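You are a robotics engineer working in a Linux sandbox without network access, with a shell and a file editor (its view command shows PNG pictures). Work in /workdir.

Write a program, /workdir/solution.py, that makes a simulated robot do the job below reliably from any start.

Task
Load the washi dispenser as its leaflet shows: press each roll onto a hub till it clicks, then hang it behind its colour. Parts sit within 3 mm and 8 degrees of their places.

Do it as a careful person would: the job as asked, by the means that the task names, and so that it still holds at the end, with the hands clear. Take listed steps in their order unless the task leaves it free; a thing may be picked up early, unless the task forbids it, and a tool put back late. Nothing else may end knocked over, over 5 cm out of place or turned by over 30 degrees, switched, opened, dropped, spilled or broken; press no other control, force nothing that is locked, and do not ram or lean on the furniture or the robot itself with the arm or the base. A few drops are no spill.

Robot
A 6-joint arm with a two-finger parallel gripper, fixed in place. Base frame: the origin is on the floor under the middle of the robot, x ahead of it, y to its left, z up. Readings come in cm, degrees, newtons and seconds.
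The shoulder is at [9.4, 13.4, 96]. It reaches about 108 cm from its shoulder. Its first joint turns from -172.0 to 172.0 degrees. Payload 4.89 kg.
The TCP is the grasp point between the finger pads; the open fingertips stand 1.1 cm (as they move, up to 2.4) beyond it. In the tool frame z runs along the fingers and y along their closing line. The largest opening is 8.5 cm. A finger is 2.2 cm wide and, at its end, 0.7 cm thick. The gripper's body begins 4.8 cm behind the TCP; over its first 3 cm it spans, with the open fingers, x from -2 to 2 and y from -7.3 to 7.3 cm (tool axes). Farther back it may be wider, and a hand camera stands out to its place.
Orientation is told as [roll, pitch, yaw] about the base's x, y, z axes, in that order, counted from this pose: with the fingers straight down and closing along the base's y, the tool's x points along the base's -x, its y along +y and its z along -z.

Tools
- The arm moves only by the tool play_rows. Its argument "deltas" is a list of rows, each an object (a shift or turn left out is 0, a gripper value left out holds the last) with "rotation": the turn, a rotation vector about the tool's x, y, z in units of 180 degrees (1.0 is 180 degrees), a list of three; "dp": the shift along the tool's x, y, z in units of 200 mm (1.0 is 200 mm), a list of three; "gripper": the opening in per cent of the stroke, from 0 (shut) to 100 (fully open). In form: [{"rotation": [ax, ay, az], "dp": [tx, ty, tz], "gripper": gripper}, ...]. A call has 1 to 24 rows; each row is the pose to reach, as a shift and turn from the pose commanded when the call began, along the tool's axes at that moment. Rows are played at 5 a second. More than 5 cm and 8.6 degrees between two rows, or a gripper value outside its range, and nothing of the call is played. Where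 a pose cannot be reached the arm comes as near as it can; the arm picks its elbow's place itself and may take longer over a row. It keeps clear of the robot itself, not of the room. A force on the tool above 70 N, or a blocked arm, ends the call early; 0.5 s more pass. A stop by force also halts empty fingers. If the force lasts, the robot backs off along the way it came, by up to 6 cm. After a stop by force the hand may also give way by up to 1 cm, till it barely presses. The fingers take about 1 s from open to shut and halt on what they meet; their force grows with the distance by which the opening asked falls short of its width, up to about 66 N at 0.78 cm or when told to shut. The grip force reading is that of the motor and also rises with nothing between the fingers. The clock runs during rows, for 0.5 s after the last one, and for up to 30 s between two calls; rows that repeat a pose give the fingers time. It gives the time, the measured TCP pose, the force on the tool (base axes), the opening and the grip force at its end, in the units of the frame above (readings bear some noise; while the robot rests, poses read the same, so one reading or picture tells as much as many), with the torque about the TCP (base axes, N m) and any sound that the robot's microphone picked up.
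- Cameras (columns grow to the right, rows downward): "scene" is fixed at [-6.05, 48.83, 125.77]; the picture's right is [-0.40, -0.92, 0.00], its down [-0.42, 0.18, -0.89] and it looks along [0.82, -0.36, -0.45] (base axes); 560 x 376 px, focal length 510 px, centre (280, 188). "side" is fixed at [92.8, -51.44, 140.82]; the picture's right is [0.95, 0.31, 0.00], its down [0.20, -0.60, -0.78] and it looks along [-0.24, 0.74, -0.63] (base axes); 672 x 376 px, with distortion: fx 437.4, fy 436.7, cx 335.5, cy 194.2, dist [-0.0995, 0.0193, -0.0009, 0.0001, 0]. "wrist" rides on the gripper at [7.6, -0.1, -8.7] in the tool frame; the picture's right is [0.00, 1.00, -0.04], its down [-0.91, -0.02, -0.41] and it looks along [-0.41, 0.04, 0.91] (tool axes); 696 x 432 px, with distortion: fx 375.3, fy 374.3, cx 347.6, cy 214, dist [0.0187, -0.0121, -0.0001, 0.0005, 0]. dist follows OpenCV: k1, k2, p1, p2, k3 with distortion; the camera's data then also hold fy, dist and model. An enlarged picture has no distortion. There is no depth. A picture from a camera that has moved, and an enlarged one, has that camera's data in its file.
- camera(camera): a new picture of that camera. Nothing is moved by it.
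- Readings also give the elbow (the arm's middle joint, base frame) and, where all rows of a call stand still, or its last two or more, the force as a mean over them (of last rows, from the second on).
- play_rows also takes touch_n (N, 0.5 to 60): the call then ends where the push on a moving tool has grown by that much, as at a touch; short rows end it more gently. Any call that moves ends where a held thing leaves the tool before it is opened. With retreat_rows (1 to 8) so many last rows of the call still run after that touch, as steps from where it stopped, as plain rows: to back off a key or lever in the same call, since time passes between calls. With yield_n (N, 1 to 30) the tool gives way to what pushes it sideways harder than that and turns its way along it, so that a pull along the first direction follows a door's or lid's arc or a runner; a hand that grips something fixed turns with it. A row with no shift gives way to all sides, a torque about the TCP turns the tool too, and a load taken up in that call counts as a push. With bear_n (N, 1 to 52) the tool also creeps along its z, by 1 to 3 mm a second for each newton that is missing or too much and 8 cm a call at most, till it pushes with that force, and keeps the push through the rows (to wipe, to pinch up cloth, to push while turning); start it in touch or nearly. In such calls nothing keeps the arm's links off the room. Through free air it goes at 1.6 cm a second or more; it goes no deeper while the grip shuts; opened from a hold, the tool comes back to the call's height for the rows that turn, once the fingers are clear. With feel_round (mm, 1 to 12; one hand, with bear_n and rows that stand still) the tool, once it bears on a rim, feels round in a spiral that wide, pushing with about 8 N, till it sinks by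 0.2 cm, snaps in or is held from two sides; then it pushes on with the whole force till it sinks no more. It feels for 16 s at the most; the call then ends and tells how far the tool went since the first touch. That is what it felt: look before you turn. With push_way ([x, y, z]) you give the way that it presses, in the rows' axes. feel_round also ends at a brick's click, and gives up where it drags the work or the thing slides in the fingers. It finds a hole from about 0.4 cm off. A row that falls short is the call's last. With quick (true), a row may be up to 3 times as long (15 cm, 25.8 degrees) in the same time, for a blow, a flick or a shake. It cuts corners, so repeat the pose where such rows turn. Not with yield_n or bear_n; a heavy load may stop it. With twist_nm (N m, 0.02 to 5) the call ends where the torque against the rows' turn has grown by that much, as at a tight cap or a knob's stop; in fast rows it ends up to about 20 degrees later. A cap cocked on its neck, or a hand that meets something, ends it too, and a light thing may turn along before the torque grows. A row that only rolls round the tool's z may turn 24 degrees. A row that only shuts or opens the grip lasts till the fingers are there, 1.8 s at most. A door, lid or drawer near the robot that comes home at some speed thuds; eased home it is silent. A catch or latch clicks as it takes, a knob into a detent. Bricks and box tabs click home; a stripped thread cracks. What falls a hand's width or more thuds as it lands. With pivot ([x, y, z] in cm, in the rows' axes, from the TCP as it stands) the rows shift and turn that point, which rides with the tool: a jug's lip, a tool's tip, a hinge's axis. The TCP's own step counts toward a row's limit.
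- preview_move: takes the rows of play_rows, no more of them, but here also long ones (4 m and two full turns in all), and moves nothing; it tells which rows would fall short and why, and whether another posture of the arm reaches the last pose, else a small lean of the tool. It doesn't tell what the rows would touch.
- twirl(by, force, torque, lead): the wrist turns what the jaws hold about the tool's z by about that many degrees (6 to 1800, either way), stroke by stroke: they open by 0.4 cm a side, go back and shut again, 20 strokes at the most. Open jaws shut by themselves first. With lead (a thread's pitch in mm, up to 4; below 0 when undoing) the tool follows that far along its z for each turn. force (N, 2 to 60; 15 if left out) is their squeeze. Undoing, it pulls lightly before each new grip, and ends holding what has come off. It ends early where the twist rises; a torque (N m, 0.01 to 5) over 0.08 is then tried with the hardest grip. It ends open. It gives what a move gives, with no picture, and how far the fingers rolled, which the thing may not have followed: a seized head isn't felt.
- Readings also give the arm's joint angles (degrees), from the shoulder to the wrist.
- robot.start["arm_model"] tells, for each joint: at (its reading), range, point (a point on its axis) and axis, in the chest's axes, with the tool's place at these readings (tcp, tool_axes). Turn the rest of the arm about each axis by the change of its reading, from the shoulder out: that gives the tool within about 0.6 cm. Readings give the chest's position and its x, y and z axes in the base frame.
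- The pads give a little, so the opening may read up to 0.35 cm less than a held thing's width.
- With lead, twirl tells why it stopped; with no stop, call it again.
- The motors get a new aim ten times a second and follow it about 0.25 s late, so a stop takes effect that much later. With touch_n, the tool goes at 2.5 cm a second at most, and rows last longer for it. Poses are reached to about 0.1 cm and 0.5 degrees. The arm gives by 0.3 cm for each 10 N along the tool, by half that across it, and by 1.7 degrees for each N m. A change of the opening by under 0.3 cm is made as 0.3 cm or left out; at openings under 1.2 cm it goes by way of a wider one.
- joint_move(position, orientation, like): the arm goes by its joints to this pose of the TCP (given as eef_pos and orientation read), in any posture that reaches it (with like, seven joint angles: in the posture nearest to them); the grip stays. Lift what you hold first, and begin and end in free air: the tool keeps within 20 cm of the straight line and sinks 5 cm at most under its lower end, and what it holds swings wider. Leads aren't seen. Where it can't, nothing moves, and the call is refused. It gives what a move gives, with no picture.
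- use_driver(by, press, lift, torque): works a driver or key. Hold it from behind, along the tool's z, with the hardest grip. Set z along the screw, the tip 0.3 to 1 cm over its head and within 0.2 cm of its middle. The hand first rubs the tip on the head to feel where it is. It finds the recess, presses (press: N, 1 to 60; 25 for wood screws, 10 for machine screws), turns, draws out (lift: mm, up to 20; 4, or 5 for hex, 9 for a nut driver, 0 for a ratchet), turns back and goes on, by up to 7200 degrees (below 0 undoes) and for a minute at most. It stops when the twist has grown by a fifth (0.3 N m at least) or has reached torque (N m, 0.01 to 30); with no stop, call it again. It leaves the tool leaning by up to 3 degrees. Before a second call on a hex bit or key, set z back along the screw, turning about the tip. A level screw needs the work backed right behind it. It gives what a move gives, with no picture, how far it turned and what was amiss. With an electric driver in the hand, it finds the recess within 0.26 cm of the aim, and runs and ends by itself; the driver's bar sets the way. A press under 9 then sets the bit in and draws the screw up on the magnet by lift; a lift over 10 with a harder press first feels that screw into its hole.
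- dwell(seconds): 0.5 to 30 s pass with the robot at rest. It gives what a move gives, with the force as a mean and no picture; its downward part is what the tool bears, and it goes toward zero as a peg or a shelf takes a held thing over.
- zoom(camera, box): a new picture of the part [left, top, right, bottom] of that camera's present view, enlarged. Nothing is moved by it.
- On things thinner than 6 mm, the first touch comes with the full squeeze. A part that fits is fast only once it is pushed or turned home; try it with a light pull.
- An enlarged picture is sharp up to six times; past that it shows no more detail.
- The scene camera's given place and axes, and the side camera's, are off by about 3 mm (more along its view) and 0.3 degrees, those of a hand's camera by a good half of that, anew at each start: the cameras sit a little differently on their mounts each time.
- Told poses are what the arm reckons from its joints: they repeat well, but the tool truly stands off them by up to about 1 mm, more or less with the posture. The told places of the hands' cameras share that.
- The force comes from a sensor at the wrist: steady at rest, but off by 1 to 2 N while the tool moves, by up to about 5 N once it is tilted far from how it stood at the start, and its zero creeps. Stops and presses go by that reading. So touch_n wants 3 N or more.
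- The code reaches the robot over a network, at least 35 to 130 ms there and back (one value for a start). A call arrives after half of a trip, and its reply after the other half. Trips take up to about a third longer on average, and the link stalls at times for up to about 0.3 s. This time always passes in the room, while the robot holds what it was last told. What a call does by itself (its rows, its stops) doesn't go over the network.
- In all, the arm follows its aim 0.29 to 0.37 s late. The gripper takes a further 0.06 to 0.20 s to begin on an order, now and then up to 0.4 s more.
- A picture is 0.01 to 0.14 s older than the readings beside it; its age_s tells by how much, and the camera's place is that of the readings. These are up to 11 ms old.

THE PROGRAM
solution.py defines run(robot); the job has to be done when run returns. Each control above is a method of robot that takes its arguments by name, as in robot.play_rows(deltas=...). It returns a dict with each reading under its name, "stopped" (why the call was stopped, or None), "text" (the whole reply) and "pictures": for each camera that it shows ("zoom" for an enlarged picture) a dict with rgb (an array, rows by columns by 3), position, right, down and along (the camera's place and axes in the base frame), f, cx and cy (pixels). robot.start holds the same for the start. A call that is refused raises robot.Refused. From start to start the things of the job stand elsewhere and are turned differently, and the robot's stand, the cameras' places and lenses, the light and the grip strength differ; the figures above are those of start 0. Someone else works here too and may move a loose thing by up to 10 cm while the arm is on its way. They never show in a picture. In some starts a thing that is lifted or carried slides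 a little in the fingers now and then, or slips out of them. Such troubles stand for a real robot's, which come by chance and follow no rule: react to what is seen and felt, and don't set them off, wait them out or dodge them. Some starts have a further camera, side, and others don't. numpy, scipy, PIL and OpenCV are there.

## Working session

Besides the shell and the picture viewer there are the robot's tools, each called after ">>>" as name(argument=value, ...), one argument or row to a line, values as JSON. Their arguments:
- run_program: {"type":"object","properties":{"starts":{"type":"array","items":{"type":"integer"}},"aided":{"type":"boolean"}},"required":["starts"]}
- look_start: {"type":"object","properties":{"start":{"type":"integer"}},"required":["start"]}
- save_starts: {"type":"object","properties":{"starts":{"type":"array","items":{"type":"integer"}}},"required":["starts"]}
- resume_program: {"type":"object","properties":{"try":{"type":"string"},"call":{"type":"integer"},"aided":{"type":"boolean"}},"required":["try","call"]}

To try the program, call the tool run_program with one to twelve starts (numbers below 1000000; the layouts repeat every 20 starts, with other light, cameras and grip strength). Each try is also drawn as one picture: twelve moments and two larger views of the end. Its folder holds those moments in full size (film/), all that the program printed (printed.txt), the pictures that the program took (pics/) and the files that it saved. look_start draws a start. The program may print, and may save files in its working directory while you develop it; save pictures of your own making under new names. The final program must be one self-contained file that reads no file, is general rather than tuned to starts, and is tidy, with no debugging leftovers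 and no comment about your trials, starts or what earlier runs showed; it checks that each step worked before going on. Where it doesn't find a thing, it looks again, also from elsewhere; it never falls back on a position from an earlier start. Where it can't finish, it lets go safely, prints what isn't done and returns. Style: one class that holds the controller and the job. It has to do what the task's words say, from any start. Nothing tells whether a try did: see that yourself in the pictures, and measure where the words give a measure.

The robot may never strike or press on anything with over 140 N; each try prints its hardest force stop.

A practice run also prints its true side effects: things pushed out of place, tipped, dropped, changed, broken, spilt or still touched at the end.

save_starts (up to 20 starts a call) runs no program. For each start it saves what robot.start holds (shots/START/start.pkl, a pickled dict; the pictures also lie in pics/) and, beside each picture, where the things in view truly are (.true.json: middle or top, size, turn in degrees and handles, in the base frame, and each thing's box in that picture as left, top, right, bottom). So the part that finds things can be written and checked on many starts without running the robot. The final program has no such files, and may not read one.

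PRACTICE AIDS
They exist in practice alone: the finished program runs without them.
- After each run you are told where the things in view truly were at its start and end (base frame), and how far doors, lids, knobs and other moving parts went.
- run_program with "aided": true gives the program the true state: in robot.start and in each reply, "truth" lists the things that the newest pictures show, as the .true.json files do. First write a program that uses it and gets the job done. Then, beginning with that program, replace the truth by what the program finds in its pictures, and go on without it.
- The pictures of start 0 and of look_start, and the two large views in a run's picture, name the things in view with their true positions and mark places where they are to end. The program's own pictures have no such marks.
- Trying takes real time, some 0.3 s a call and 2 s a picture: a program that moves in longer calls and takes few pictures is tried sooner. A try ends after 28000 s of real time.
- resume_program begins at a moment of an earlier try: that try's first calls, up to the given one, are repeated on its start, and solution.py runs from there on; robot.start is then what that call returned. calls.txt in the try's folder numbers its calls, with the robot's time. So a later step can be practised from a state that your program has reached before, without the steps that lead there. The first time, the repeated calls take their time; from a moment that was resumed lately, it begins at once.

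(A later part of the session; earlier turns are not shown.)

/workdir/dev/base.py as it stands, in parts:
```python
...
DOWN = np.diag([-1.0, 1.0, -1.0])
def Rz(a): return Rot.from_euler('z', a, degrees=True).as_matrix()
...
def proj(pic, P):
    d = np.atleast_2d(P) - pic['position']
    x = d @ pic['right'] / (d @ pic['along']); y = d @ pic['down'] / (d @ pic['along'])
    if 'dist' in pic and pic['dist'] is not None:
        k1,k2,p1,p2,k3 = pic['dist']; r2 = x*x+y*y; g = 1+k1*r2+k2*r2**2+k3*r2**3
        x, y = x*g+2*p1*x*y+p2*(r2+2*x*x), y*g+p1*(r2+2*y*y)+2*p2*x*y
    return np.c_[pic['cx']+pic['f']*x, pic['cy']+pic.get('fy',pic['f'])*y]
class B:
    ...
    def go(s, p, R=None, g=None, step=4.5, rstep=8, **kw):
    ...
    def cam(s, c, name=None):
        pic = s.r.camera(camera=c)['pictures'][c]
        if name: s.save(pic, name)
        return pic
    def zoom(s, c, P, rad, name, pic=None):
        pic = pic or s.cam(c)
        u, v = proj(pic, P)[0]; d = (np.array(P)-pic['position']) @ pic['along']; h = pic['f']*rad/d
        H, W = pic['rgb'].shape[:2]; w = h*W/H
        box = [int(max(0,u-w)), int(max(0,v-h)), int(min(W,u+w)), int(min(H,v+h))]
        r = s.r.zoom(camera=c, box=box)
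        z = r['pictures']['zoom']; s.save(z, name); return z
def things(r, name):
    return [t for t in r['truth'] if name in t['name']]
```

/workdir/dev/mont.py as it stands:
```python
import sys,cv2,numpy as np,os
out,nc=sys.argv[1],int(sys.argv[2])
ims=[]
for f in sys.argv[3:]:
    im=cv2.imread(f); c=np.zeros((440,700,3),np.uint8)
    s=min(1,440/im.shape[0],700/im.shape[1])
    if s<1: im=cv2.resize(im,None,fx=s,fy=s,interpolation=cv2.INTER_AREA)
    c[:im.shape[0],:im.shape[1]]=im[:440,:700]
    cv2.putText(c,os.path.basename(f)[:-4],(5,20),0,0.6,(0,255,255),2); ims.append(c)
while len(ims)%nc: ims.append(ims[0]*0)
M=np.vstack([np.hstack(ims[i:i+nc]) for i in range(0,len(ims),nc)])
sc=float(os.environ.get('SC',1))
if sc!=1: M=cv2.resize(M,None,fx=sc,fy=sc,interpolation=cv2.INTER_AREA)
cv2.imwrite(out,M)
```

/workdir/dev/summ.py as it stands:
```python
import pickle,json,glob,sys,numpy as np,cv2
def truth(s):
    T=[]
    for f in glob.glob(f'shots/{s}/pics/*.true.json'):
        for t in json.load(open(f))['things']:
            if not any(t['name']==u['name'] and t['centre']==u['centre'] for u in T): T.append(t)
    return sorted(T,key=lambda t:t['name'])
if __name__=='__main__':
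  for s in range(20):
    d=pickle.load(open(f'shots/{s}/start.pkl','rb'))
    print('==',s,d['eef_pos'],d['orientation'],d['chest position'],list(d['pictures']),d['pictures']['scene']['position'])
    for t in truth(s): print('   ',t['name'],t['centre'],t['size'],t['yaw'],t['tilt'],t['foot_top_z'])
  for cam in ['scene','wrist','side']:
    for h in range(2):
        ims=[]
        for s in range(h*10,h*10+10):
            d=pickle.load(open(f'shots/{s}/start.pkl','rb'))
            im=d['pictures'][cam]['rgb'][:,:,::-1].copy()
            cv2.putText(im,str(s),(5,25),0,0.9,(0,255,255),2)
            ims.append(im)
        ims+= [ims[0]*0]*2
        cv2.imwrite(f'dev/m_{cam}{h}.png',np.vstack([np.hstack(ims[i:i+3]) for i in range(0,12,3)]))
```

View /workdir/dev/a.png

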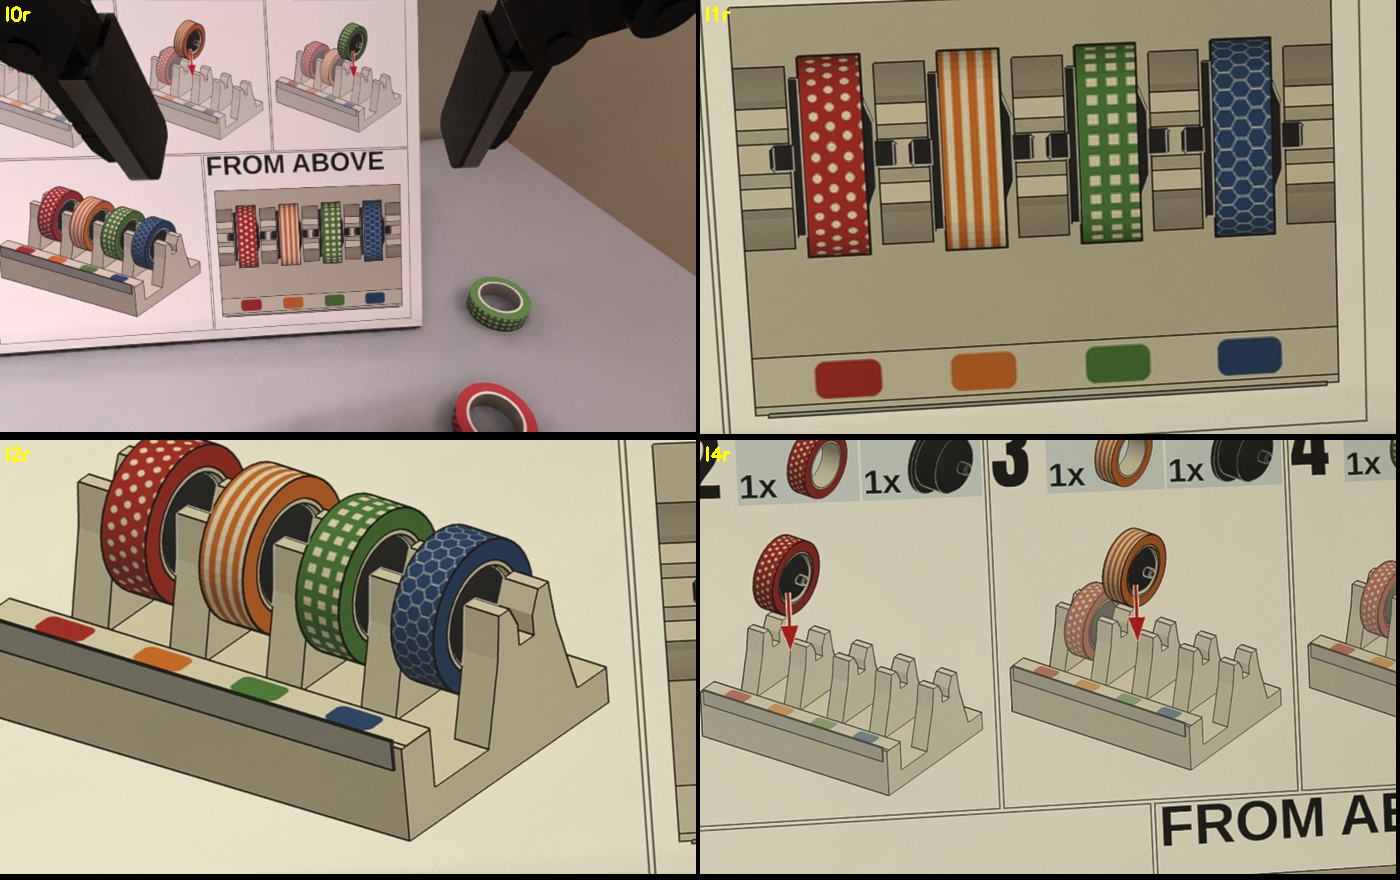

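View /workdir/dev/b.png

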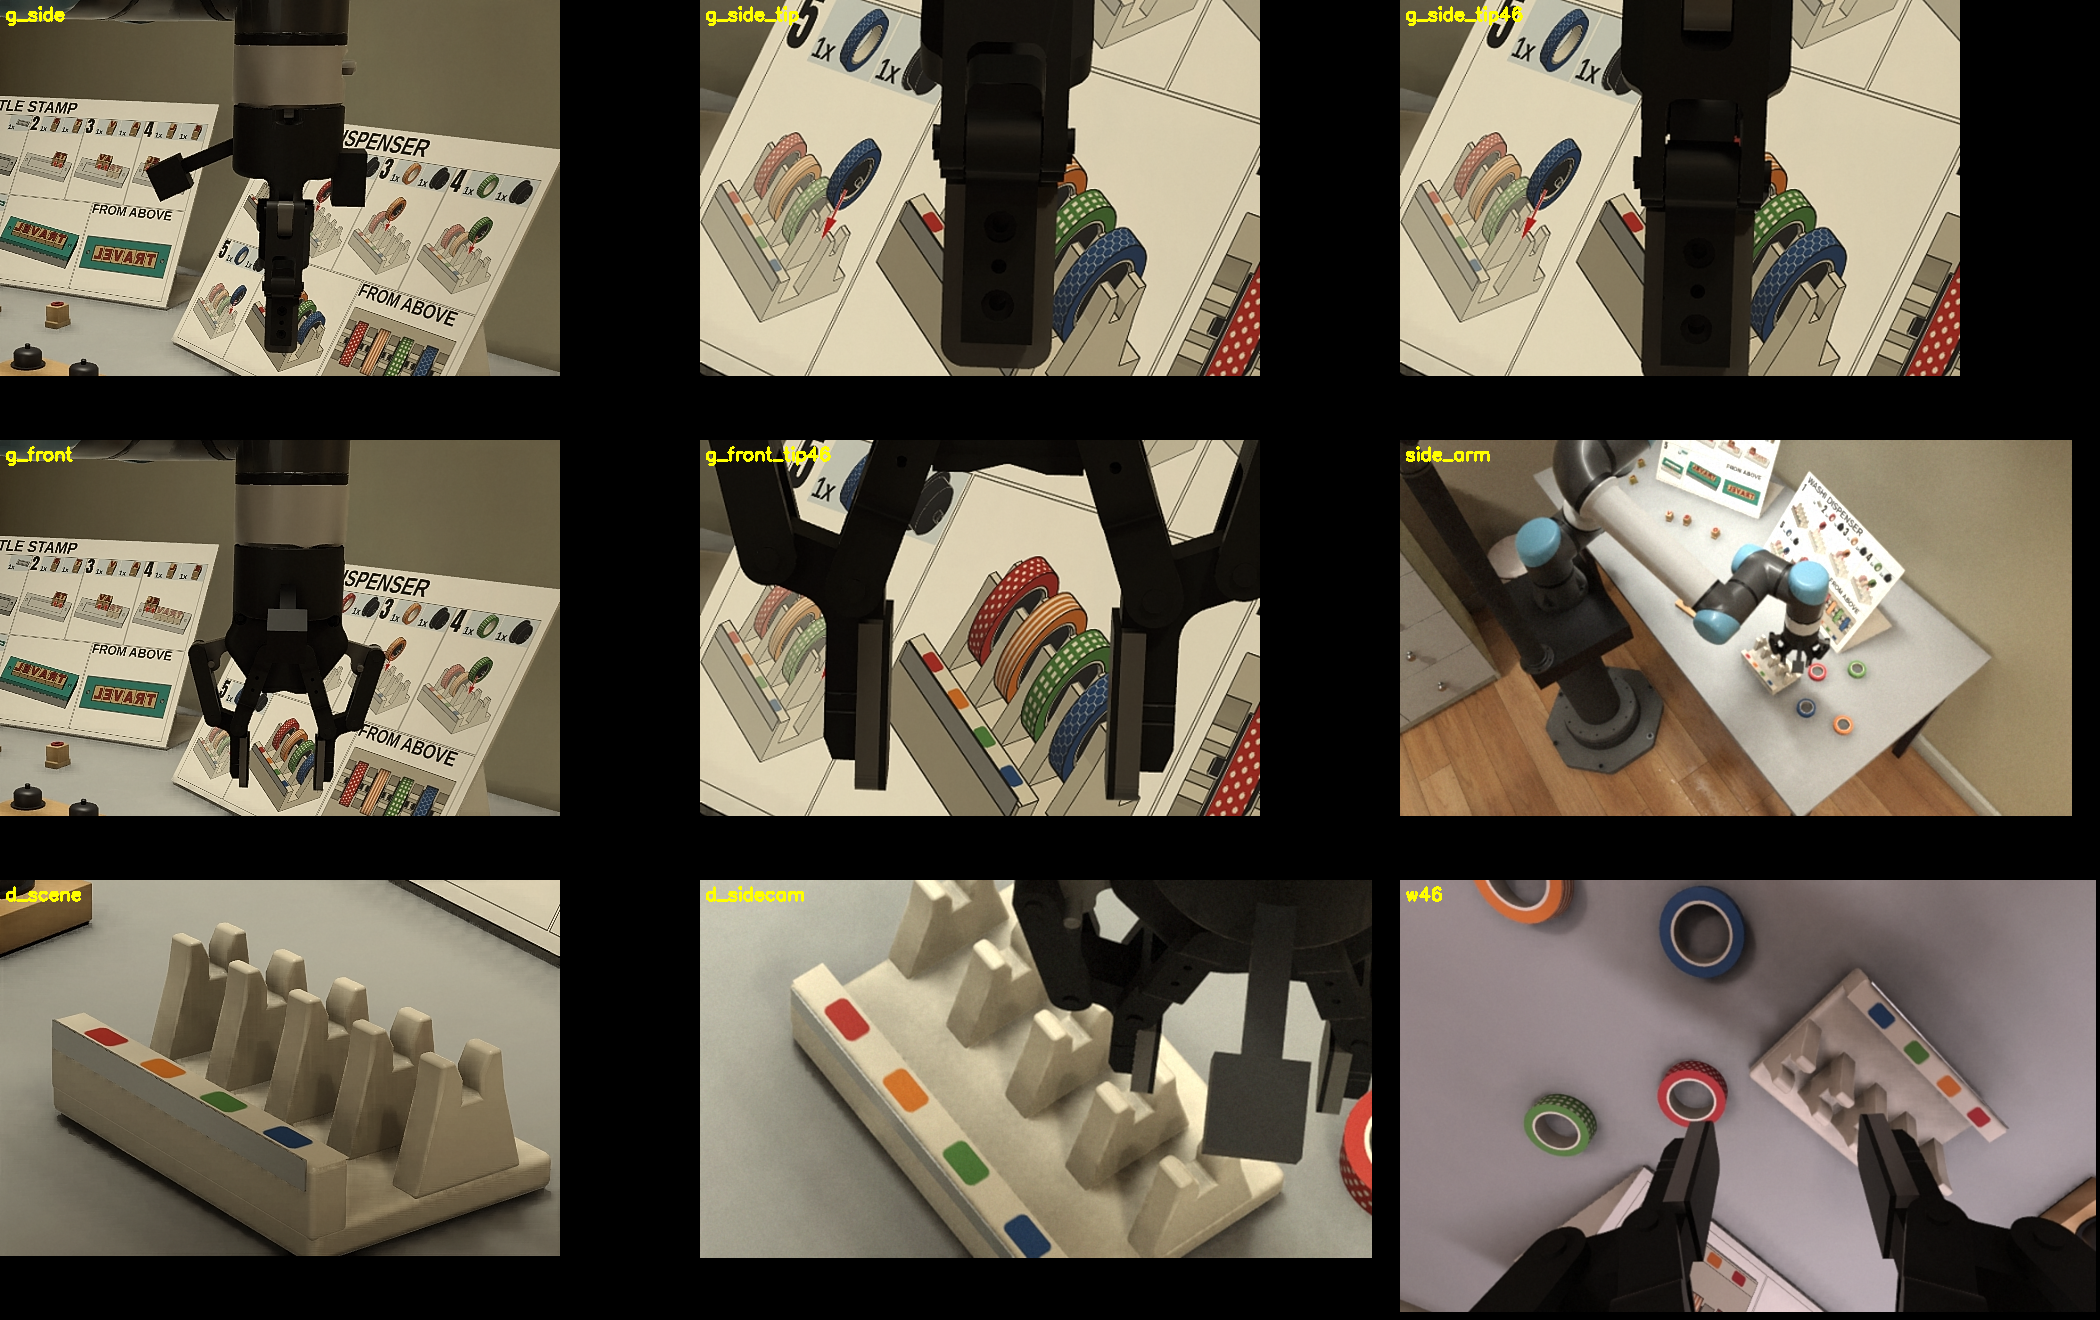

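>>> save_starts(
  starts=[120,221,322,423,524,625,726,827,928,1029,1130,1231,1332,1433,1534,1635,1736,1837,1938,2039],
)

```text
shots/120: start.pkl, pics/000_scene.true.json, pics/000_wrist.true.json, pics/000_side.true.json
shots/221: start.pkl, pics/000_scene.true.json, pics/000_wrist.true.json, pics/000_side.true.json
shots/322: start.pkl, pics/000_scene.true.json, pics/000_wrist.true.json, pics/000_side.true.json
shots/423: start.pkl, pics/000_scene.true.json, pics/000_wrist.true.json, pics/000_side.true.json
shots/524: start.pkl, pics/000_scene.true.json, pics/000_wrist.true.json, pics/000_side.true.json
shots/625: start.pkl, pics/000_scene.true.json, pics/000_wrist.true.json, pics/000_side.true.json
shots/726: start.pkl, pics/000_scene.true.json, pics/000_wrist.true.json, pics/000_side.true.json
shots/827: start.pkl, pics/000_scene.true.json, pics/000_wrist.true.json, pics/000_side.true.json
shots/928: start.pkl, pics/000_scene.true.json, pics/000_wrist.true.json, pics/000_side.true.json
shots/1029: start.pkl, pics/000_scene.true.json, pics/000_wrist.true.json, pics/000_side.true.json
shots/1130: start.pkl, pics/000_scene.true.json, pics/000_wrist.true.json, pics/000_side.true.json
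shots/1231: start.pkl, pics/000_scene.true.json, pics/000_wrist.true.json, pics/000_side.true.json
shots/1332: start.pkl, pics/000_scene.true.json, pics/000_wrist.true.json, pics/000_side.true.json
shots/1433: start.pkl, pics/000_scene.true.json, pics/000_wrist.true.json, pics/000_side.true.json
shots/1534: start.pkl, pics/000_scene.true.json, pics/000_wrist.true.json, pics/000_side.true.json
shots/1635: start.pkl, pics/000_scene.true.json, pics/000_wrist.true.json, pics/000_side.true.json
shots/1736: start.pkl, pics/000_scene.true.json, pics/000_wrist.true.json, pics/000_side.true.json
shots/1837: start.pkl, pics/000_scene.true.json, pics/000_wrist.true.json, pics/000_side.true.json
shots/1938: start.pkl, pics/000_scene.true.json, pics/000_wrist.true.json, pics/000_side.true.json
shots/2039: start.pkl, pics/000_scene.true.json, pics/000_wrist.true.json, pics/000_side.true.json
```

```bash
cd /workdir && cat > dev/summ2.py <<'E'
import sys; sys.path.insert(0,'dev')
from summ import *
S=[120, 221, 322, 423, 524, 625, 726, 827, 928, 1029, 1130, 1231, 1332, 1433, 1534, 1635, 1736, 1837, 1938, 2039]
ims=[]
for s in S:
    d=pickle.load(open(f'shots/{s}/start.pkl','rb'))
    T=truth(s)
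    w=d['pictures']['wrist']
    print(s,d['eef_pos'],len(d['pictures']),np.round(w['position']-d['eef_pos'],1),np.round(w['along'],2),w['f'],w['rgb'].shape[:2],[(t['centre'],t['size'][0],t['yaw']) for t in T if t['name'] in('washi dispenser',)],[(t['centre'],t['tilt']) for t in T if t['name'] in('red washi roll',)], max(t['tilt'] for t in T if 'roll' in t['name'] or 'hub' in t['name']))
    im=d['pictures']['scene']['rgb'][:,:,::-1].copy(); cv2.putText(im,str(s),(5,25),0,0.9,(0,255,255),2); ims.append(cv2.resize(im,(448,300),interpolation=cv2.INTER_AREA))
cv2.imwrite('dev/a.png',np.vstack([np.hstack(ims[i:i+4]) for i in range(0,20,4)]))
E
python3 dev/summ2.py
```

```text
120 [60.86, -0.38, 98.31] 3 [-7.9 -0.3  8.2] [ 0.44  0.02 -0.9 ] 349.5 (432, 696) [([74.0, 19.8, 75.9], 13.4, -117.0)] [([100.0, 10.8, 74.1], 0)] 0
221 [32.13, -54.75, 103.84] 3 [-8.3  0.2  8.5] [ 0.42 -0.02 -0.91] 426.9 (432, 696) [([69.6, -18.9, 75.9], 13.5, -59.0)] [([83.3, -29.0, 73.9], 0)] 0
322 [17.43, -56.54, 101.21] 3 [-8.4 -0.2  8.5] [ 0.35 -0.05 -0.94] 380.1 (432, 696) [([41.0, -51.5, 76.4], 14.0, -91.0)] [([49.7, -60.2, 74.5], 0)] 0
423 [56.27, -7.26, 106.69] 3 [-8.4  0.   8.4] [ 0.42  0.03 -0.91] 384.3 (432, 696) [([79.0, 16.9, 75.4], 13.5, -8.0)] [([108.1, -2.4, 73.5], 0)] 0
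524 [-18.97, -75.25, 105.99] 3 [-8.  -0.3  8.1] [ 0.38 -0.02 -0.92] 338.9 (432, 696) [([35.6, -52.9, 75.8], 14.0, -41.0)] [([28.2, -73.4, 73.8], 0)] 0
625 [34.14, 34.94, 105.21] 3 [-7.9 -0.4  8.5] [ 0.48 -0.05 -0.88] 318.5 (432, 696) [([62.6, 34.0, 76.4], 13.7, 17.0)] [([80.3, 31.2, 74.5], 0)] 0
726 [39.41, 47.83, 103.98] 3 [-7.8  0.4  8.2] [ 0.47  0.01 -0.88] 382.4 (432, 696) [([69.3, 9.6, 75.6], 13.8, 89.0)] [([84.9, -20.6, 73.6], 0)] 0
827 [39.5, -23.95, 101.06] 3 [-8.1  0.5  8.3] [ 0.39 -0.02 -0.92] 355.7 (432, 696) [([76.5, -13.7, 75.2], 13.5, 36.0)] [([78.5, -33.5, 73.3], 0)] 0
928 [38.25, 40.58, 106.81] 3 [-8.3 -0.3  8.6] [ 0.45 -0.03 -0.89] 379.5 (432, 696) [([74.0, 4.3, 74.9], 13.5, -89.0)] [([79.2, -16.9, 73.0], 0)] 0
1029 [46.65, -15.61, 106.32] 3 [-7.4 -0.4  8.2] [ 0.48  0.04 -0.88] 414.2 (432, 696) [([64.3, 10.4, 75.8], 14.0, -87.0)] [([95.6, 3.5, 73.8], 0)] 0
1130 [32.35, -28.85, 100.3] 3 [-7.6 -0.5  8.1] [ 0.46  0.07 -0.88] 401.1 (432, 696) [([57.2, -4.8, 76.3], 13.7, 61.0)] [([77.8, -0.6, 74.4], 0)] 0
1231 [56.33, -31.73, 103.82] 3 [-7.5 -0.4  8. ] [ 0.48  0.06 -0.87] 416.1 (432, 696) [([79.8, -8.0, 75.0], 13.2, -14.0)] [([101.5, -23.1, 73.2], 0)] 0
1332 [40.35, 35.43, 105.6] 3 [-8.  -0.1  8. ] [ 0.43  0.03 -0.9 ] 411.3 (432, 696) [([70.1, 15.4, 76.0], 13.7, -29.0)] [([93.5, -1.2, 74.1], 0)] 0
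1433 [42.7, -16.87, 107.08] 3 [-8.3  0.4  8. ] [ 0.4  -0.07 -0.91] 376.9 (432, 696) [([79.6, 20.6, 76.3], 14.0, -174.0)] [([93.8, 7.4, 74.4], 0)] 0
1534 [51.38, 26.03, 107.24] 3 [-7.6 -0.2  8.6] [ 0.35 -0.03 -0.93] 354.2 (432, 696) [([68.9, -16.2, 76.0], 13.2, 47.0)] [([86.0, -38.3, 74.1], 0)] 0
1635 [51.47, -11.12, 103.97] 3 [-7.9 -0.5  8.7] [ 0.42  0.02 -0.91] 365.0 (432, 696) [([58.4, -2.7, 76.2], 14.1, -50.0)] [([86.1, -22.8, 74.2], 0)] 0
1736 [46.72, 28.06, 107.86] 3 [-7.5 -0.4  8.4] [ 0.4   0.01 -0.92] 398.7 (432, 696) [([66.4, -13.9, 75.3], 13.7, 2.0)] [([94.5, -25.1, 73.3], 0)] 0
1837 [30.72, 31.94, 99.38] 3 [-7.8 -0.3  8. ] [ 0.49  0.03 -0.87] 391.2 (432, 696) [([61.3, -2.1, 76.2], 13.7, 22.0)] [([73.8, -22.3, 74.2], 0)] 0
1938 [61.09, -6.26, 97.43] 3 [-7.6 -0.2  8. ] [ 0.39  0.06 -0.92] 367.1 (432, 696) [([66.4, -15.0, 74.8], 13.6, 116.0)] [([79.1, -38.4, 72.9], 0)] 0
2039 [63.37, -7.86, 105.25] 3 [-8.  -0.3  8.5] [ 0.45 -0.03 -0.89] 368.3 (432, 696) [([75.8, -17.2, 76.1], 13.3, 22.0)] [([74.8, -32.5, 74.2], 0)] 0
```

View /workdir/dev/a.png

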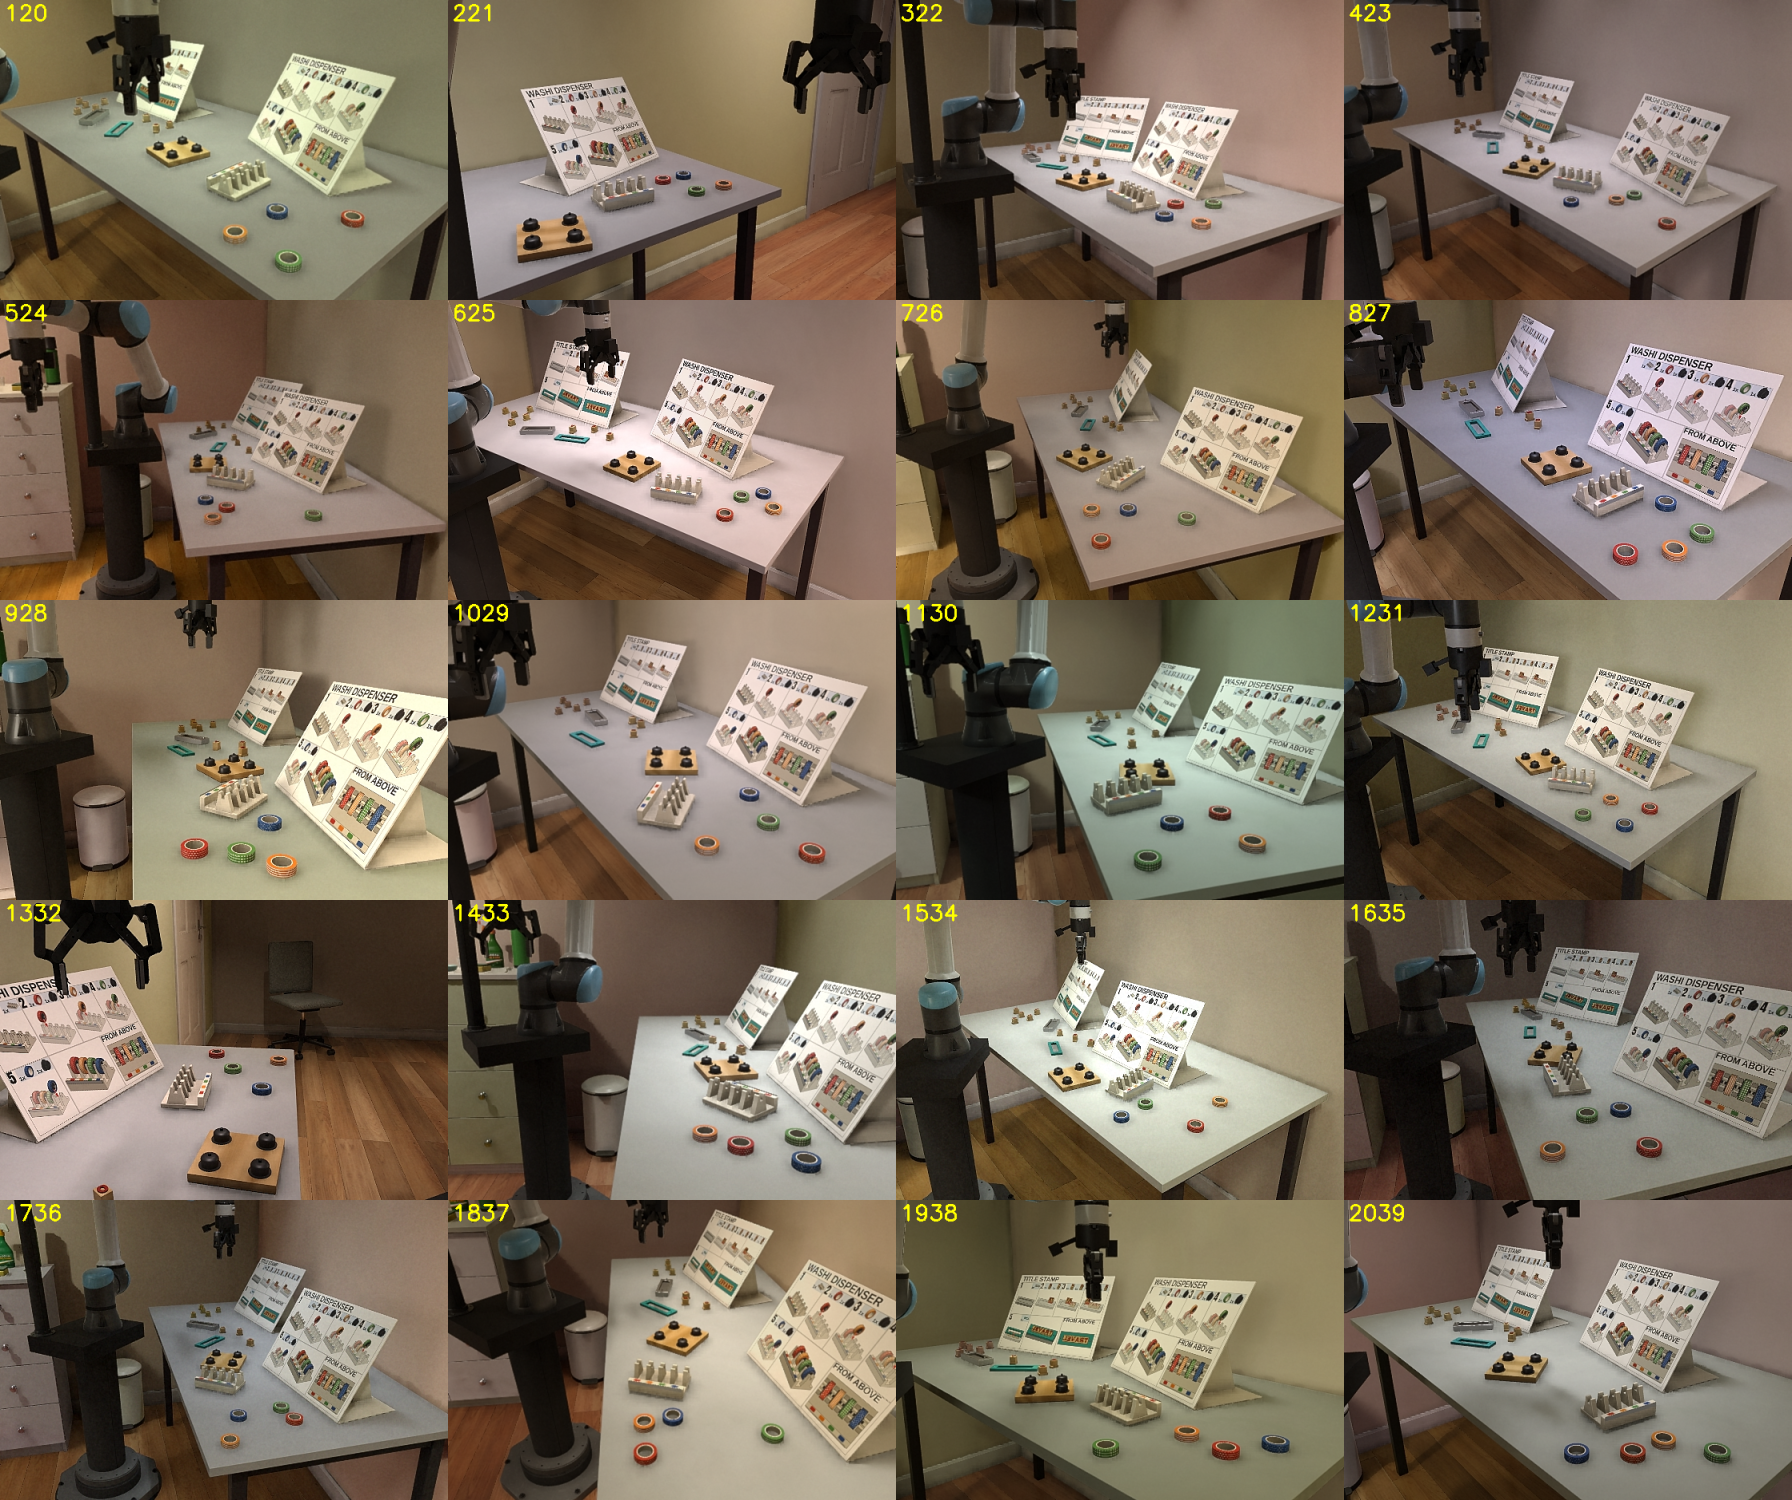

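```bash
cd /workdir && cat > dev/geo.py <<'E'
import sys; sys.path.insert(0,'dev')
from base import *
from scipy.optimize import least_squares
L=lambda n,r='002': pickle.load(open(f'runs/{r}_start2/{n}.pkl','rb'))
names=['dz_top','dz_front','dz_side','dz_obl']
P=[L(n) for n in names]
def ray(p,uv):
    d=p['along']+p['right']*(uv[0]-p['cx'])/p['f']+p['down']*(uv[1]-p['cy'])/p['f']; return d/np.linalg.norm(d)
def cen(p,uv):
    im=p['rgb'].astype(float); c=im[int(uv[1]),int(uv[0])]
    m=(np.linalg.norm(im-c,axis=2)<70).astype(np.uint8); n,l=cv2.connectedComponents(m); ys,xs=np.nonzero(l==l[int(uv[1]),int(uv[0])]); return np.array([xs.mean(),ys.mean()])
marks={'red':[(528,57),(555,109),(485,327),(583,238)],'or':[(404,63),(415,116),(496,267),(505,170)],'gr':[(282,70),(278,122),(511,191),(417,93)],'bl':[(163,76),(144,128),(530,95),None]}
obs={k:[None if u is None else cen(p,u) for p,u in zip(P,v)] for k,v in marks.items()}
obs.update({'pf0':[(616,227),(606,293),(348,414),(508,400)],'pb0':[(617,300),(591,337),(291,415),None],
'pf1':[(480,232),(477,298),(346,362),(430,348)],'pb1':[(483,305),(472,341),(282,364),(381,382)],
'pf2':[(349,236),(352,302),(342,302),(342,286)],'pb2':[(351,309),(354,345),(272,305),(294,326)],
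'pf3':[(220,241),(230,306),(338,224),(244,219)],'pb3':[(223,314),(238,348),(259,228),(198,263)],
'pf4':[(93,246),(109,310),(333,124),(134,143)],'pb4':[(98,319),(124,352),(242,128),(89,191)],
'notch2':[(351,271),None,(305,256),None],'notch1':[(477,267),None,(312,321),None],'notch3':[(229,274),None,(297,174),None],
'bar_red_in':[(615,77),(645,126),(460,364),(614,292)],'bar_blue_in':[(85,103),(62,152),None,None],
'base_back_red':[(591,371),None,(220,318),None],
'foot_f2':[(348,192),(348,168),None,None],
'foot_f4L':[(118,200),(102,177),None,(171,15)],'foot_f4R':[(151,200),(139,176),None,(201,42)],
})
def adj(p,x):
    C=np.c_[p['right'],p['down'],p['along']]; C2=C@Rot.from_rotvec(x[3:6],degrees=True).as_matrix()
    return dict(p,position=p['position']+C@x[:3],right=C2[:,0],down=C2[:,1],along=C2[:,2])
def tri(Ps,uvs):
    A=0;b=0
    for p,u in zip(Ps,uvs):
        if u is None: continue
        d=ray(p,u);M=np.eye(3)-np.outer(d,d);A=A+M;b=b+M@p['position']
    return np.linalg.solve(A,b)
def cams(x): return [adj(adj(p,x[:6]),x[6+6*i:12+6*i]) for i,p in enumerate(P)]
def res(x):
    Q=cams(x); r=[]
    for k,v in obs.items():
        X=tri(Q,v)
        for q,u in zip(Q,v):
            if u is not None: r+=list((proj(q,X)[0]-u)/(0.3 if k in marks else 1.5))
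    return np.r_[r,x[:3]/0.2,x[3:6]/0.2,x[6:]/0.04]
s=least_squares(res,np.zeros(30)); print(s.x.round(3).reshape(-1,6),s.cost,(res(np.zeros(30))**2).sum()/2)
Q=cams(s.x); X={k:tri(Q,v) for k,v in obs.items()}
ex=X['bl']-X['red']; print(ex, np.linalg.norm(ex)/3); ex[2]=0; ex/=np.linalg.norm(ex); ey=np.cross([0,0,1],ex); o=np.mean([X[k] for k in marks],0); print(o,np.degrees(np.arctan2(ex[1],ex[0])))
for k in X: print(k,np.round([(X[k]-o)@ex,(X[k]-o)@ey,X[k][2]-o[2]],2))
# roll and hub
def onz(p,uv,z): d=ray(p,uv); return p['position']+d*(z-p['position'][2])/d[2]
r=adj(L('rz'),s.x[:6])
for a,b in [((173,230),(526,230)),((221,236),(477,236)),((232,236),(466,236))]: print('roll',np.linalg.norm(onz(r,a,75.18)-onz(r,b,75.18)))
h=adj(L('hz_top'),s.x[:6])
for a,b,z in [((190,216),(504,216),75.65),((211,219),(480,219),76.9),((316,221),(371,221),77.8)]: print('hub',np.linalg.norm(onz(h,a,z)-onz(h,b,z)))
h=L('hz_scene'); c=onz(h,(301,139),77.9)
for n,v in dict(pintop=139,pinfoot=163,flangetop=235,flangebot=243).items():
    d=ray(h,(301,v)); t=np.linalg.norm((c-h['position'])[:2])/np.linalg.norm(d[:2]); print(n,(h['position']+t*d)[2])
# hand
for nm,yaw,pts in [('g_side',-43.3,[(146,168),(165,202),(195,186),(178,152),(233,140),(233,170),(344,110),(366,150),(366,205),(332,205),(257,200),(306,200),(262,290),(303,290),(265,350),(297,350),(237,40),(343,40)]),('g_front',46.7,[(189,205),(203,280),(230,300),(230,338),(247,346),(314,348),(333,340),(333,303),(367,290),(383,212),(233,110),(344,110),(283,252),(226,195),(348,195),(267,190),(307,190)]),('g_side_tip',-43.3,[(241,350),(350,350),(295,368),(295,345),(243,185)]),('g_front_tip46',46.7,[(187,350),(155,350),(126,320),(124,175),(45,130),(408,358),(438,358),(473,330),(478,185),(195,160)])]:
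    g=L(nm,'003'); R=Rz(yaw)@DOWN; T=np.array([40.95,-60,90.01]); n=R[:,1] if 'side' in nm else R[:,0]
    print(nm,[tuple(np.round(R.T@(g['position']+ray(g,u)*((T-g['position'])@n)/(ray(g,u)@n)-T),1)[[0 if 'side' in nm else 1,2]].tolist()) for u in pts])
E
python3 dev/geo.py
```

```text
[[-0.025 -0.14  -0.004 -0.248 -0.094  0.103]
 [ 0.002  0.012 -0.035 -0.003 -0.002 -0.   ]
 [-0.02   0.021 -0.011 -0.013 -0.001 -0.002]
 [ 0.012 -0.035  0.038  0.009 -0.002  0.02 ]
 [ 0.006 -0.003  0.008 -0.003  0.001 -0.014]] 25.4109905601845 227.00131031955866
[-0.13644749 -9.66316748 -0.0352602 ] 3.221398365970123
[ 36.95198529 -51.54210996  77.09545819] -90.8089838028567
red [-4.83  0.    0.02]
or [-1.62 -0.    0.  ]
gr [ 1.62 -0.   -0.01]
bl [ 4.83  0.   -0.02]
pf0 [-6.47  4.39  2.  ]
pb0 [-6.45  6.21  2.03]
pf1 [-3.22  4.39  2.02]
pb1 [-3.23  6.23  2.01]
pf2 [-0.01  4.39  2.04]
pb2 [0.   6.21 2.07]
pf3 [3.18 4.39 2.06]
pb3 [3.2  6.2  2.08]
pf4 [6.37 4.38 2.1 ]
pb4 [6.39 6.2  2.1 ]
notch2 [-0.03  5.37  0.54]
notch1 [-3.33  5.38  0.5 ]
notch3 [3.23 5.34 0.55]
bar_red_in [-7.05  0.6   0.03]
bar_blue_in [7.   0.6  0.02]
base_back_red [-6.93  8.81 -2.11]
foot_f2 [-0.02  3.29 -1.94]
foot_f4L [ 6.88  3.21 -1.96]
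foot_f4R [ 5.87  3.27 -1.99]
roll 4.753753290028441
roll 3.454735418726937
roll 3.157838223078589
hub 3.762075641890676
hub 3.0464844081830638
hub 0.5969267857353917
pintop 77.9
pinfoot 77.36075827363914
flangetop 75.73400140115048
flangebot 75.55240935134194
g_side [(9.4, -10.3), (8.0, -7.9), (5.9, -9.1), (7.1, -11.4), (3.3, -12.3), (3.3, -10.3), (-4.1, -14.4), (-5.7, -11.8), (-5.9, -8.0), (-3.6, -7.9), (1.6, -8.2), (-1.8, -8.3), (1.1, -1.8), (-1.8, -1.9), (0.7, 2.7), (-1.6, 2.6), (3.2, -19.0), (-3.8, -19.0)]
g_front [(6.3, -7.7), (5.3, -2.4), (3.3, -1.0), (3.3, 1.9), (2.0, 2.4), (-2.8, 2.4), (-4.1, 1.8), (-3.9, -1.0), (-6.3, -2.0), (-7.0, -7.5), (3.4, -14.3), (-4.1, -14.4), (-0.3, -4.6), (3.7, -8.5), (-4.6, -8.7), (0.9, -8.9), (-1.8, -9.0)]
g_side_tip [(0.8, 2.5), (-1.5, 2.4), (-0.4, 2.9), (-0.4, 2.4), (0.8, -1.1)]
g_front_tip46 [(1.9, 2.6), (2.6, 2.6), (3.3, 1.9), (3.4, -1.3), (5.1, -2.2), (-2.8, 2.6), (-3.4, 2.5), (-4.1, 1.9), (-4.1, -1.3), (1.9, -1.6)]
```

```bash
cd /workdir && cat > dev/e3.py <<'E'
def run(robot):
    b = B(robot)
    def rep(tag):
        r=b.last
        extra=[l for l in r['text'].split('\n') if l.split(':')[0] not in ('t','eef_pos','orientation','wrist_force','torque','width','grasp_force','joint angles','elbow','chest position','chest axes',"joints allow a turn about the tool's z of")]
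        print(tag,r['t'],r['eef_pos'],r['orientation'],r['wrist_force'],r['width'],r['grasp_force'],r['stopped'],extra)
    def tr(*names):
        r=robot.camera(camera='scene')
        for n in names: print('   ',[(t['centre'],t['tilt'],t['foot_top_z']) for t in things(r,n)])
    T=73.72
    b.go([40.8,-66.3,90],g=4.6)
    b.go([33,-66.3,78]); b.go([33,-66.3,75],touch_n=3,step=0.15); rep('touch4.6')
    b.go([33,-66.3,77],DOWN,g=6.0);b.go([33,-66.3,77],g=6.0); b.go([33,-66.3,75],touch_n=3,step=0.15); rep('touch6')
    b.go([33,-66.3,82],DOWN)
    b.go([40.8,-66.3,82]); b.go([40.8,-66.3,T+2.35],step=2); rep('down')
    b.go(b.p,g=0); rep('shut'); b.go(b.p); rep('shut')
    b.go([40.8,-66.3,85]); rep('up'); b.cam('wrist','held'); tr('blue')
    H=np.array([36.7,-29.5])
    b.go([*H,85]); b.go([*H,81]); rep('hover'); b.cam('wrist','hover')
    b.go([*H,78],touch_n=4,step=0.15); rep('touch'); b.cam('wrist','touch')
    z=b.p[2]
    for i in range(1,14):
        b.go([*H,z-0.2*i],DOWN); rep('press')
        if b.last['wrist_force'][2]>50: break
    print(b.last.keys())
    b.go([*H,b.last['eef_pos'][2]]); rep('ease')
    b.go(b.p,g=6); b.go([*H,86]); tr('blue','hub'); b.cam('wrist','pressed')
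    b.zoom('scene',[*H,76.4],3,'pressed_z')
E
cat dev/base.py dev/e3.py > solution.py
```

```text
(no output)
```

>>> run_program(
  starts=[2],
  aided=true,
)

```text
start 2: the program ran to its end; ended at 41 s after 37 calls; force stops 0; side effects: none; picture: runs/005_start2/film.png
truly, at the start (base frame, cm): washi dispenser middle [41.0, -51.5, 76.4], turned -91.0 degrees; tape hub middle [34.8, -21.4, 76.4], turned -144.0 degrees; tape hub middle [42.8, -19.5, 76.4], turned 85.0 degrees; tape hub middle [36.7, -29.5, 76.4], turned 99.0 degrees; tape hub middle [44.7, -27.6, 76.4], turned 137.0 degrees; red washi roll middle [49.7, -60.2, 74.5], turned 115.0 degrees; orange washi roll middle [45.1, -75.3, 74.5], turned 63.0 degrees; green washi roll middle [58.7, -65.8, 74.5], turned 66.0 degrees; blue washi roll middle [40.8, -66.3, 74.5], turned 152.0 degrees; hub block middle [39.7, -24.5, 74.6], turned -77.0 degrees; dispenser leaflet middle [70.1, -39.5, 86.9], turned -97.0 degrees
truly, at the end (base frame, cm): washi dispenser middle [41.0, -51.5, 76.4], turned -91.0 degrees; tape hub middle [34.8, -21.4, 76.4], turned -144.0 degrees; tape hub middle [42.8, -19.6, 76.4], turned 85.0 degrees; tape hub middle [36.7, -29.5, 76.4], turned 99.0 degrees; tape hub middle [44.7, -27.6, 76.4], turned 137.0 degrees; red washi roll middle [49.7, -60.2, 74.5], turned 115.0 degrees; orange washi roll middle [45.1, -75.3, 74.5], turned 63.0 degrees; green washi roll middle [58.7, -65.8, 74.5], turned 66.0 degrees; blue washi roll middle [36.7, -29.5, 76.4], turned 151.0 degrees; hub block middle [39.7, -24.5, 74.6], turned -77.0 degrees; dispenser leaflet middle [70.1, -39.5, 86.9], turned -97.0 degrees; letter o block middle [56.6, -2.8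, 75.2], turned -69.0 degrees; locking collar middle [40.1, 4.3, 74.2], turned -61.0 degrees; letter r block middle [52.4, 7.6, 75.3], turned -63.0 degrees
he row's line, as far along as the tool got"]
down 15.8 [40.82, -66.27, 76.12] [0.1, 0.0, 0.0] [-0.1, 0.6, -0.1] 6.05 0.1 None []
shut 17.5 [40.81, -66.27, 76.13] [0.0, 0.0, 0.0] [0.0, 0.6, 0.0] 4.69 55.4 None ['mean force: [-0.12, 0.65, 0.06]']
shut 18.4 [40.81, -66.27, 76.13] [0.0, 0.0, 0.0] [-0.1, 0.7, 0.2] 4.69 55.5 None ['mean force: [-0.13, 0.66, 0.11]']
up 19.5 [40.8, -66.24, 85.0] [0.1, 0.0, 0.0] [-0.2, 0.4, -0.5] 4.69 55.6 None []
    [([40.8, -66.3, 83.3], 0, [82.6, 84.1])]
hover 22.9 [36.73, -29.44, 80.94] [0.0, 0.0, 0.0] [0.0, 0.5, -0.7] 4.69 55.7 None []
touch 27.7 [36.73, -29.49, 78.19] [0.0, 0.0, 0.0] [-0.2, 0.8, 0.7] 4.69 55.3 stopped in row 20: the force on the tool changed by as much as was asked; the commanded pose now lies on the row's line, as far along as the tool got ["stopped in row 20: the force on the tool changed by as much as was asked; the commanded pose now lies on the row's line, as far along as the tool got"]
press 28.6 [36.69, -29.48, 78.18] [-0.1, -0.1, 0.0] [-0.2, 1.2, 4.9] 4.69 55.0 None []
press 29.5 [36.72, -29.53, 78.15] [-0.1, 0.0, 0.0] [-0.8, 2.0, 10.1] 4.69 55.4 None []
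press 30.3 [36.73, -29.51, 78.08] [0.0, -0.1, 0.0] [0.0, 2.8, 14.5] 4.69 54.9 None ['heard: snap']
press 31.2 [36.73, -29.53, 78.07] [-0.1, -0.1, 0.0] [0.1, 2.8, 18.6] 4.69 55.4 None []
press 32.1 [36.73, -29.56, 78.06] [-0.1, -0.1, 0.0] [-0.4, 3.9, 24.0] 4.69 55.3 None []
press 33.0 [36.73, -29.59, 78.05] [-0.2, -0.1, 0.0] [-2.7, 2.7, 29.4] 4.69 56.0 None []
press 33.8 [36.75, -29.61, 78.04] [-0.2, -0.1, 0.0] [-2.8, 3.9, 35.3] 4.69 55.6 None []
press 34.7 [36.77, -29.62, 78.04] [-0.2, -0.1, 0.0] [-3.0, 4.4, 37.9] 4.69 55.7 None []
press 35.7 [36.78, -29.62, 78.04] [-0.3, -0.2, 0.0] [-1.7, 4.5, 43.0] 4.69 55.0 None []
press 36.6 [36.79, -29.63, 78.03] [-0.3, -0.2, 0.0] [-1.9, 5.0, 48.6] 4.69 56.2 None []
press 37.4 [36.8, -29.64, 78.02] [-0.3, -0.2, 0.0] [-2.6, 5.8, 54.1] 4.69 56.0 None []
dict_keys(['stopped', 'text', 't', 'eef_pos', 'orientation', 'wrist_force', 'torque', 'width', 'grasp_force', 'joint angles', 'elbow', "joints allow a turn about the tool's z of", 'chest position', 'chest axes', 'truth', 'pictures'])
ease 38.3 [36.74, -29.54, 78.09] [-0.1, -0.1, 0.0] [0.7, -0.7, 2.4] 4.69 55.9 None []
    [([36.7, -29.5, 76.4], 0, [75.7, 77.2])]
    [([34.8, -21.4, 76.4], 0, [75.0, 77.9]), ([42.8, -19.6, 76.4], 0, [75.0, 77.9]), ([36.7, -29.5, 76.4], 0, [75.0, 77.9]), ([44.7, -27.6, 76.4], 0, [75.0, 77.9]), ([39.7, -24.5, 74.6], 0, [73.7, 75.5])]
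```

```bash
cd /workdir; cd $(ls -d runs/* | tail -1); pwd; head -14 printed.txt; python3 ../../dev/mont.py ../../dev/a.png 2 hover.png touch.png pressed.png pressed_z.png; tail -3 calls.txt
```

```text
/workdir/runs/005_start2
touch4.6 7.7 [33.02, -66.32, 75.9] [0.1, 0.0, 0.0] [-0.2, 0.4, 0.5] 4.64 0.0 stopped in row 17: the force on the tool changed by as much as was asked; the commanded pose now lies on the row's line, as far along as the tool got ["stopped in row 17: the force on the tool changed by as much as was asked; the commanded pose now lies on the row's line, as far along as the tool got"]
touch6 12.4 [32.97, -66.31, 75.6] [0.0, 0.0, 0.0] [-0.1, 0.1, 0.2] 6.05 0.2 stopped in row 12: the force on the tool changed by as much as was asked; the commanded pose now lies on the row's line, as far along as the tool got ["stopped in row 12: the force on the tool changed by as much as was asked; the commanded pose now lies on the row's line, as far along as the tool got"]
down 15.8 [40.82, -66.27, 76.12] [0.1, 0.0, 0.0] [-0.1, 0.6, -0.1] 6.05 0.1 None []
shut 17.5 [40.81, -66.27, 76.13] [0.0, 0.0, 0.0] [0.0, 0.6, 0.0] 4.69 55.4 None ['mean force: [-0.12, 0.65, 0.06]']
shut 18.4 [40.81, -66.27, 76.13] [0.0, 0.0, 0.0] [-0.1, 0.7, 0.2] 4.69 55.5 None ['mean force: [-0.13, 0.66, 0.11]']
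up 19.5 [40.8, -66.24, 85.0] [0.1, 0.0, 0.0] [-0.2, 0.4, -0.5] 4.69 55.6 None []
    [([40.8, -66.3, 83.3], 0, [82.6, 84.1])]
hover 22.9 [36.73, -29.44, 80.94] [0.0, 0.0, 0.0] [0.0, 0.5, -0.7] 4.69 55.7 None []
touch 27.7 [36.73, -29.49, 78.19] [0.0, 0.0, 0.0] [-0.2, 0.8, 0.7] 4.69 55.3 stopped in row 20: the force on the tool changed by as much as was asked; the commanded pose now lies on the row's line, as far along as the tool got ["stopped in row 20: the force on the tool changed by as much as was asked; the commanded pose now lies on the row's line, as far along as the tool got"]
press 28.6 [36.69, -29.48, 78.18] [-0.1, -0.1, 0.0] [-0.2, 1.2, 4.9] 4.69 55.0 None []
press 29.5 [36.72, -29.53, 78.15] [-0.1, 0.0, 0.0] [-0.8, 2.0, 10.1] 4.69 55.4 None []
press 30.3 [36.73, -29.51, 78.08] [0.0, -0.1, 0.0] [0.0, 2.8, 14.5] 4.69 54.9 None ['heard: snap']
press 31.2 [36.73, -29.53, 78.07] [-0.1, -0.1, 0.0] [0.1, 2.8, 18.6] 4.69 55.4 None []
press 32.1 [36.73, -29.56, 78.06] [-0.1, -0.1, 0.0] [-0.4, 3.9, 24.0] 4.69 55.3 None []
35 40.7 s camera
36 40.8 s camera
37 40.9 s zoom
```

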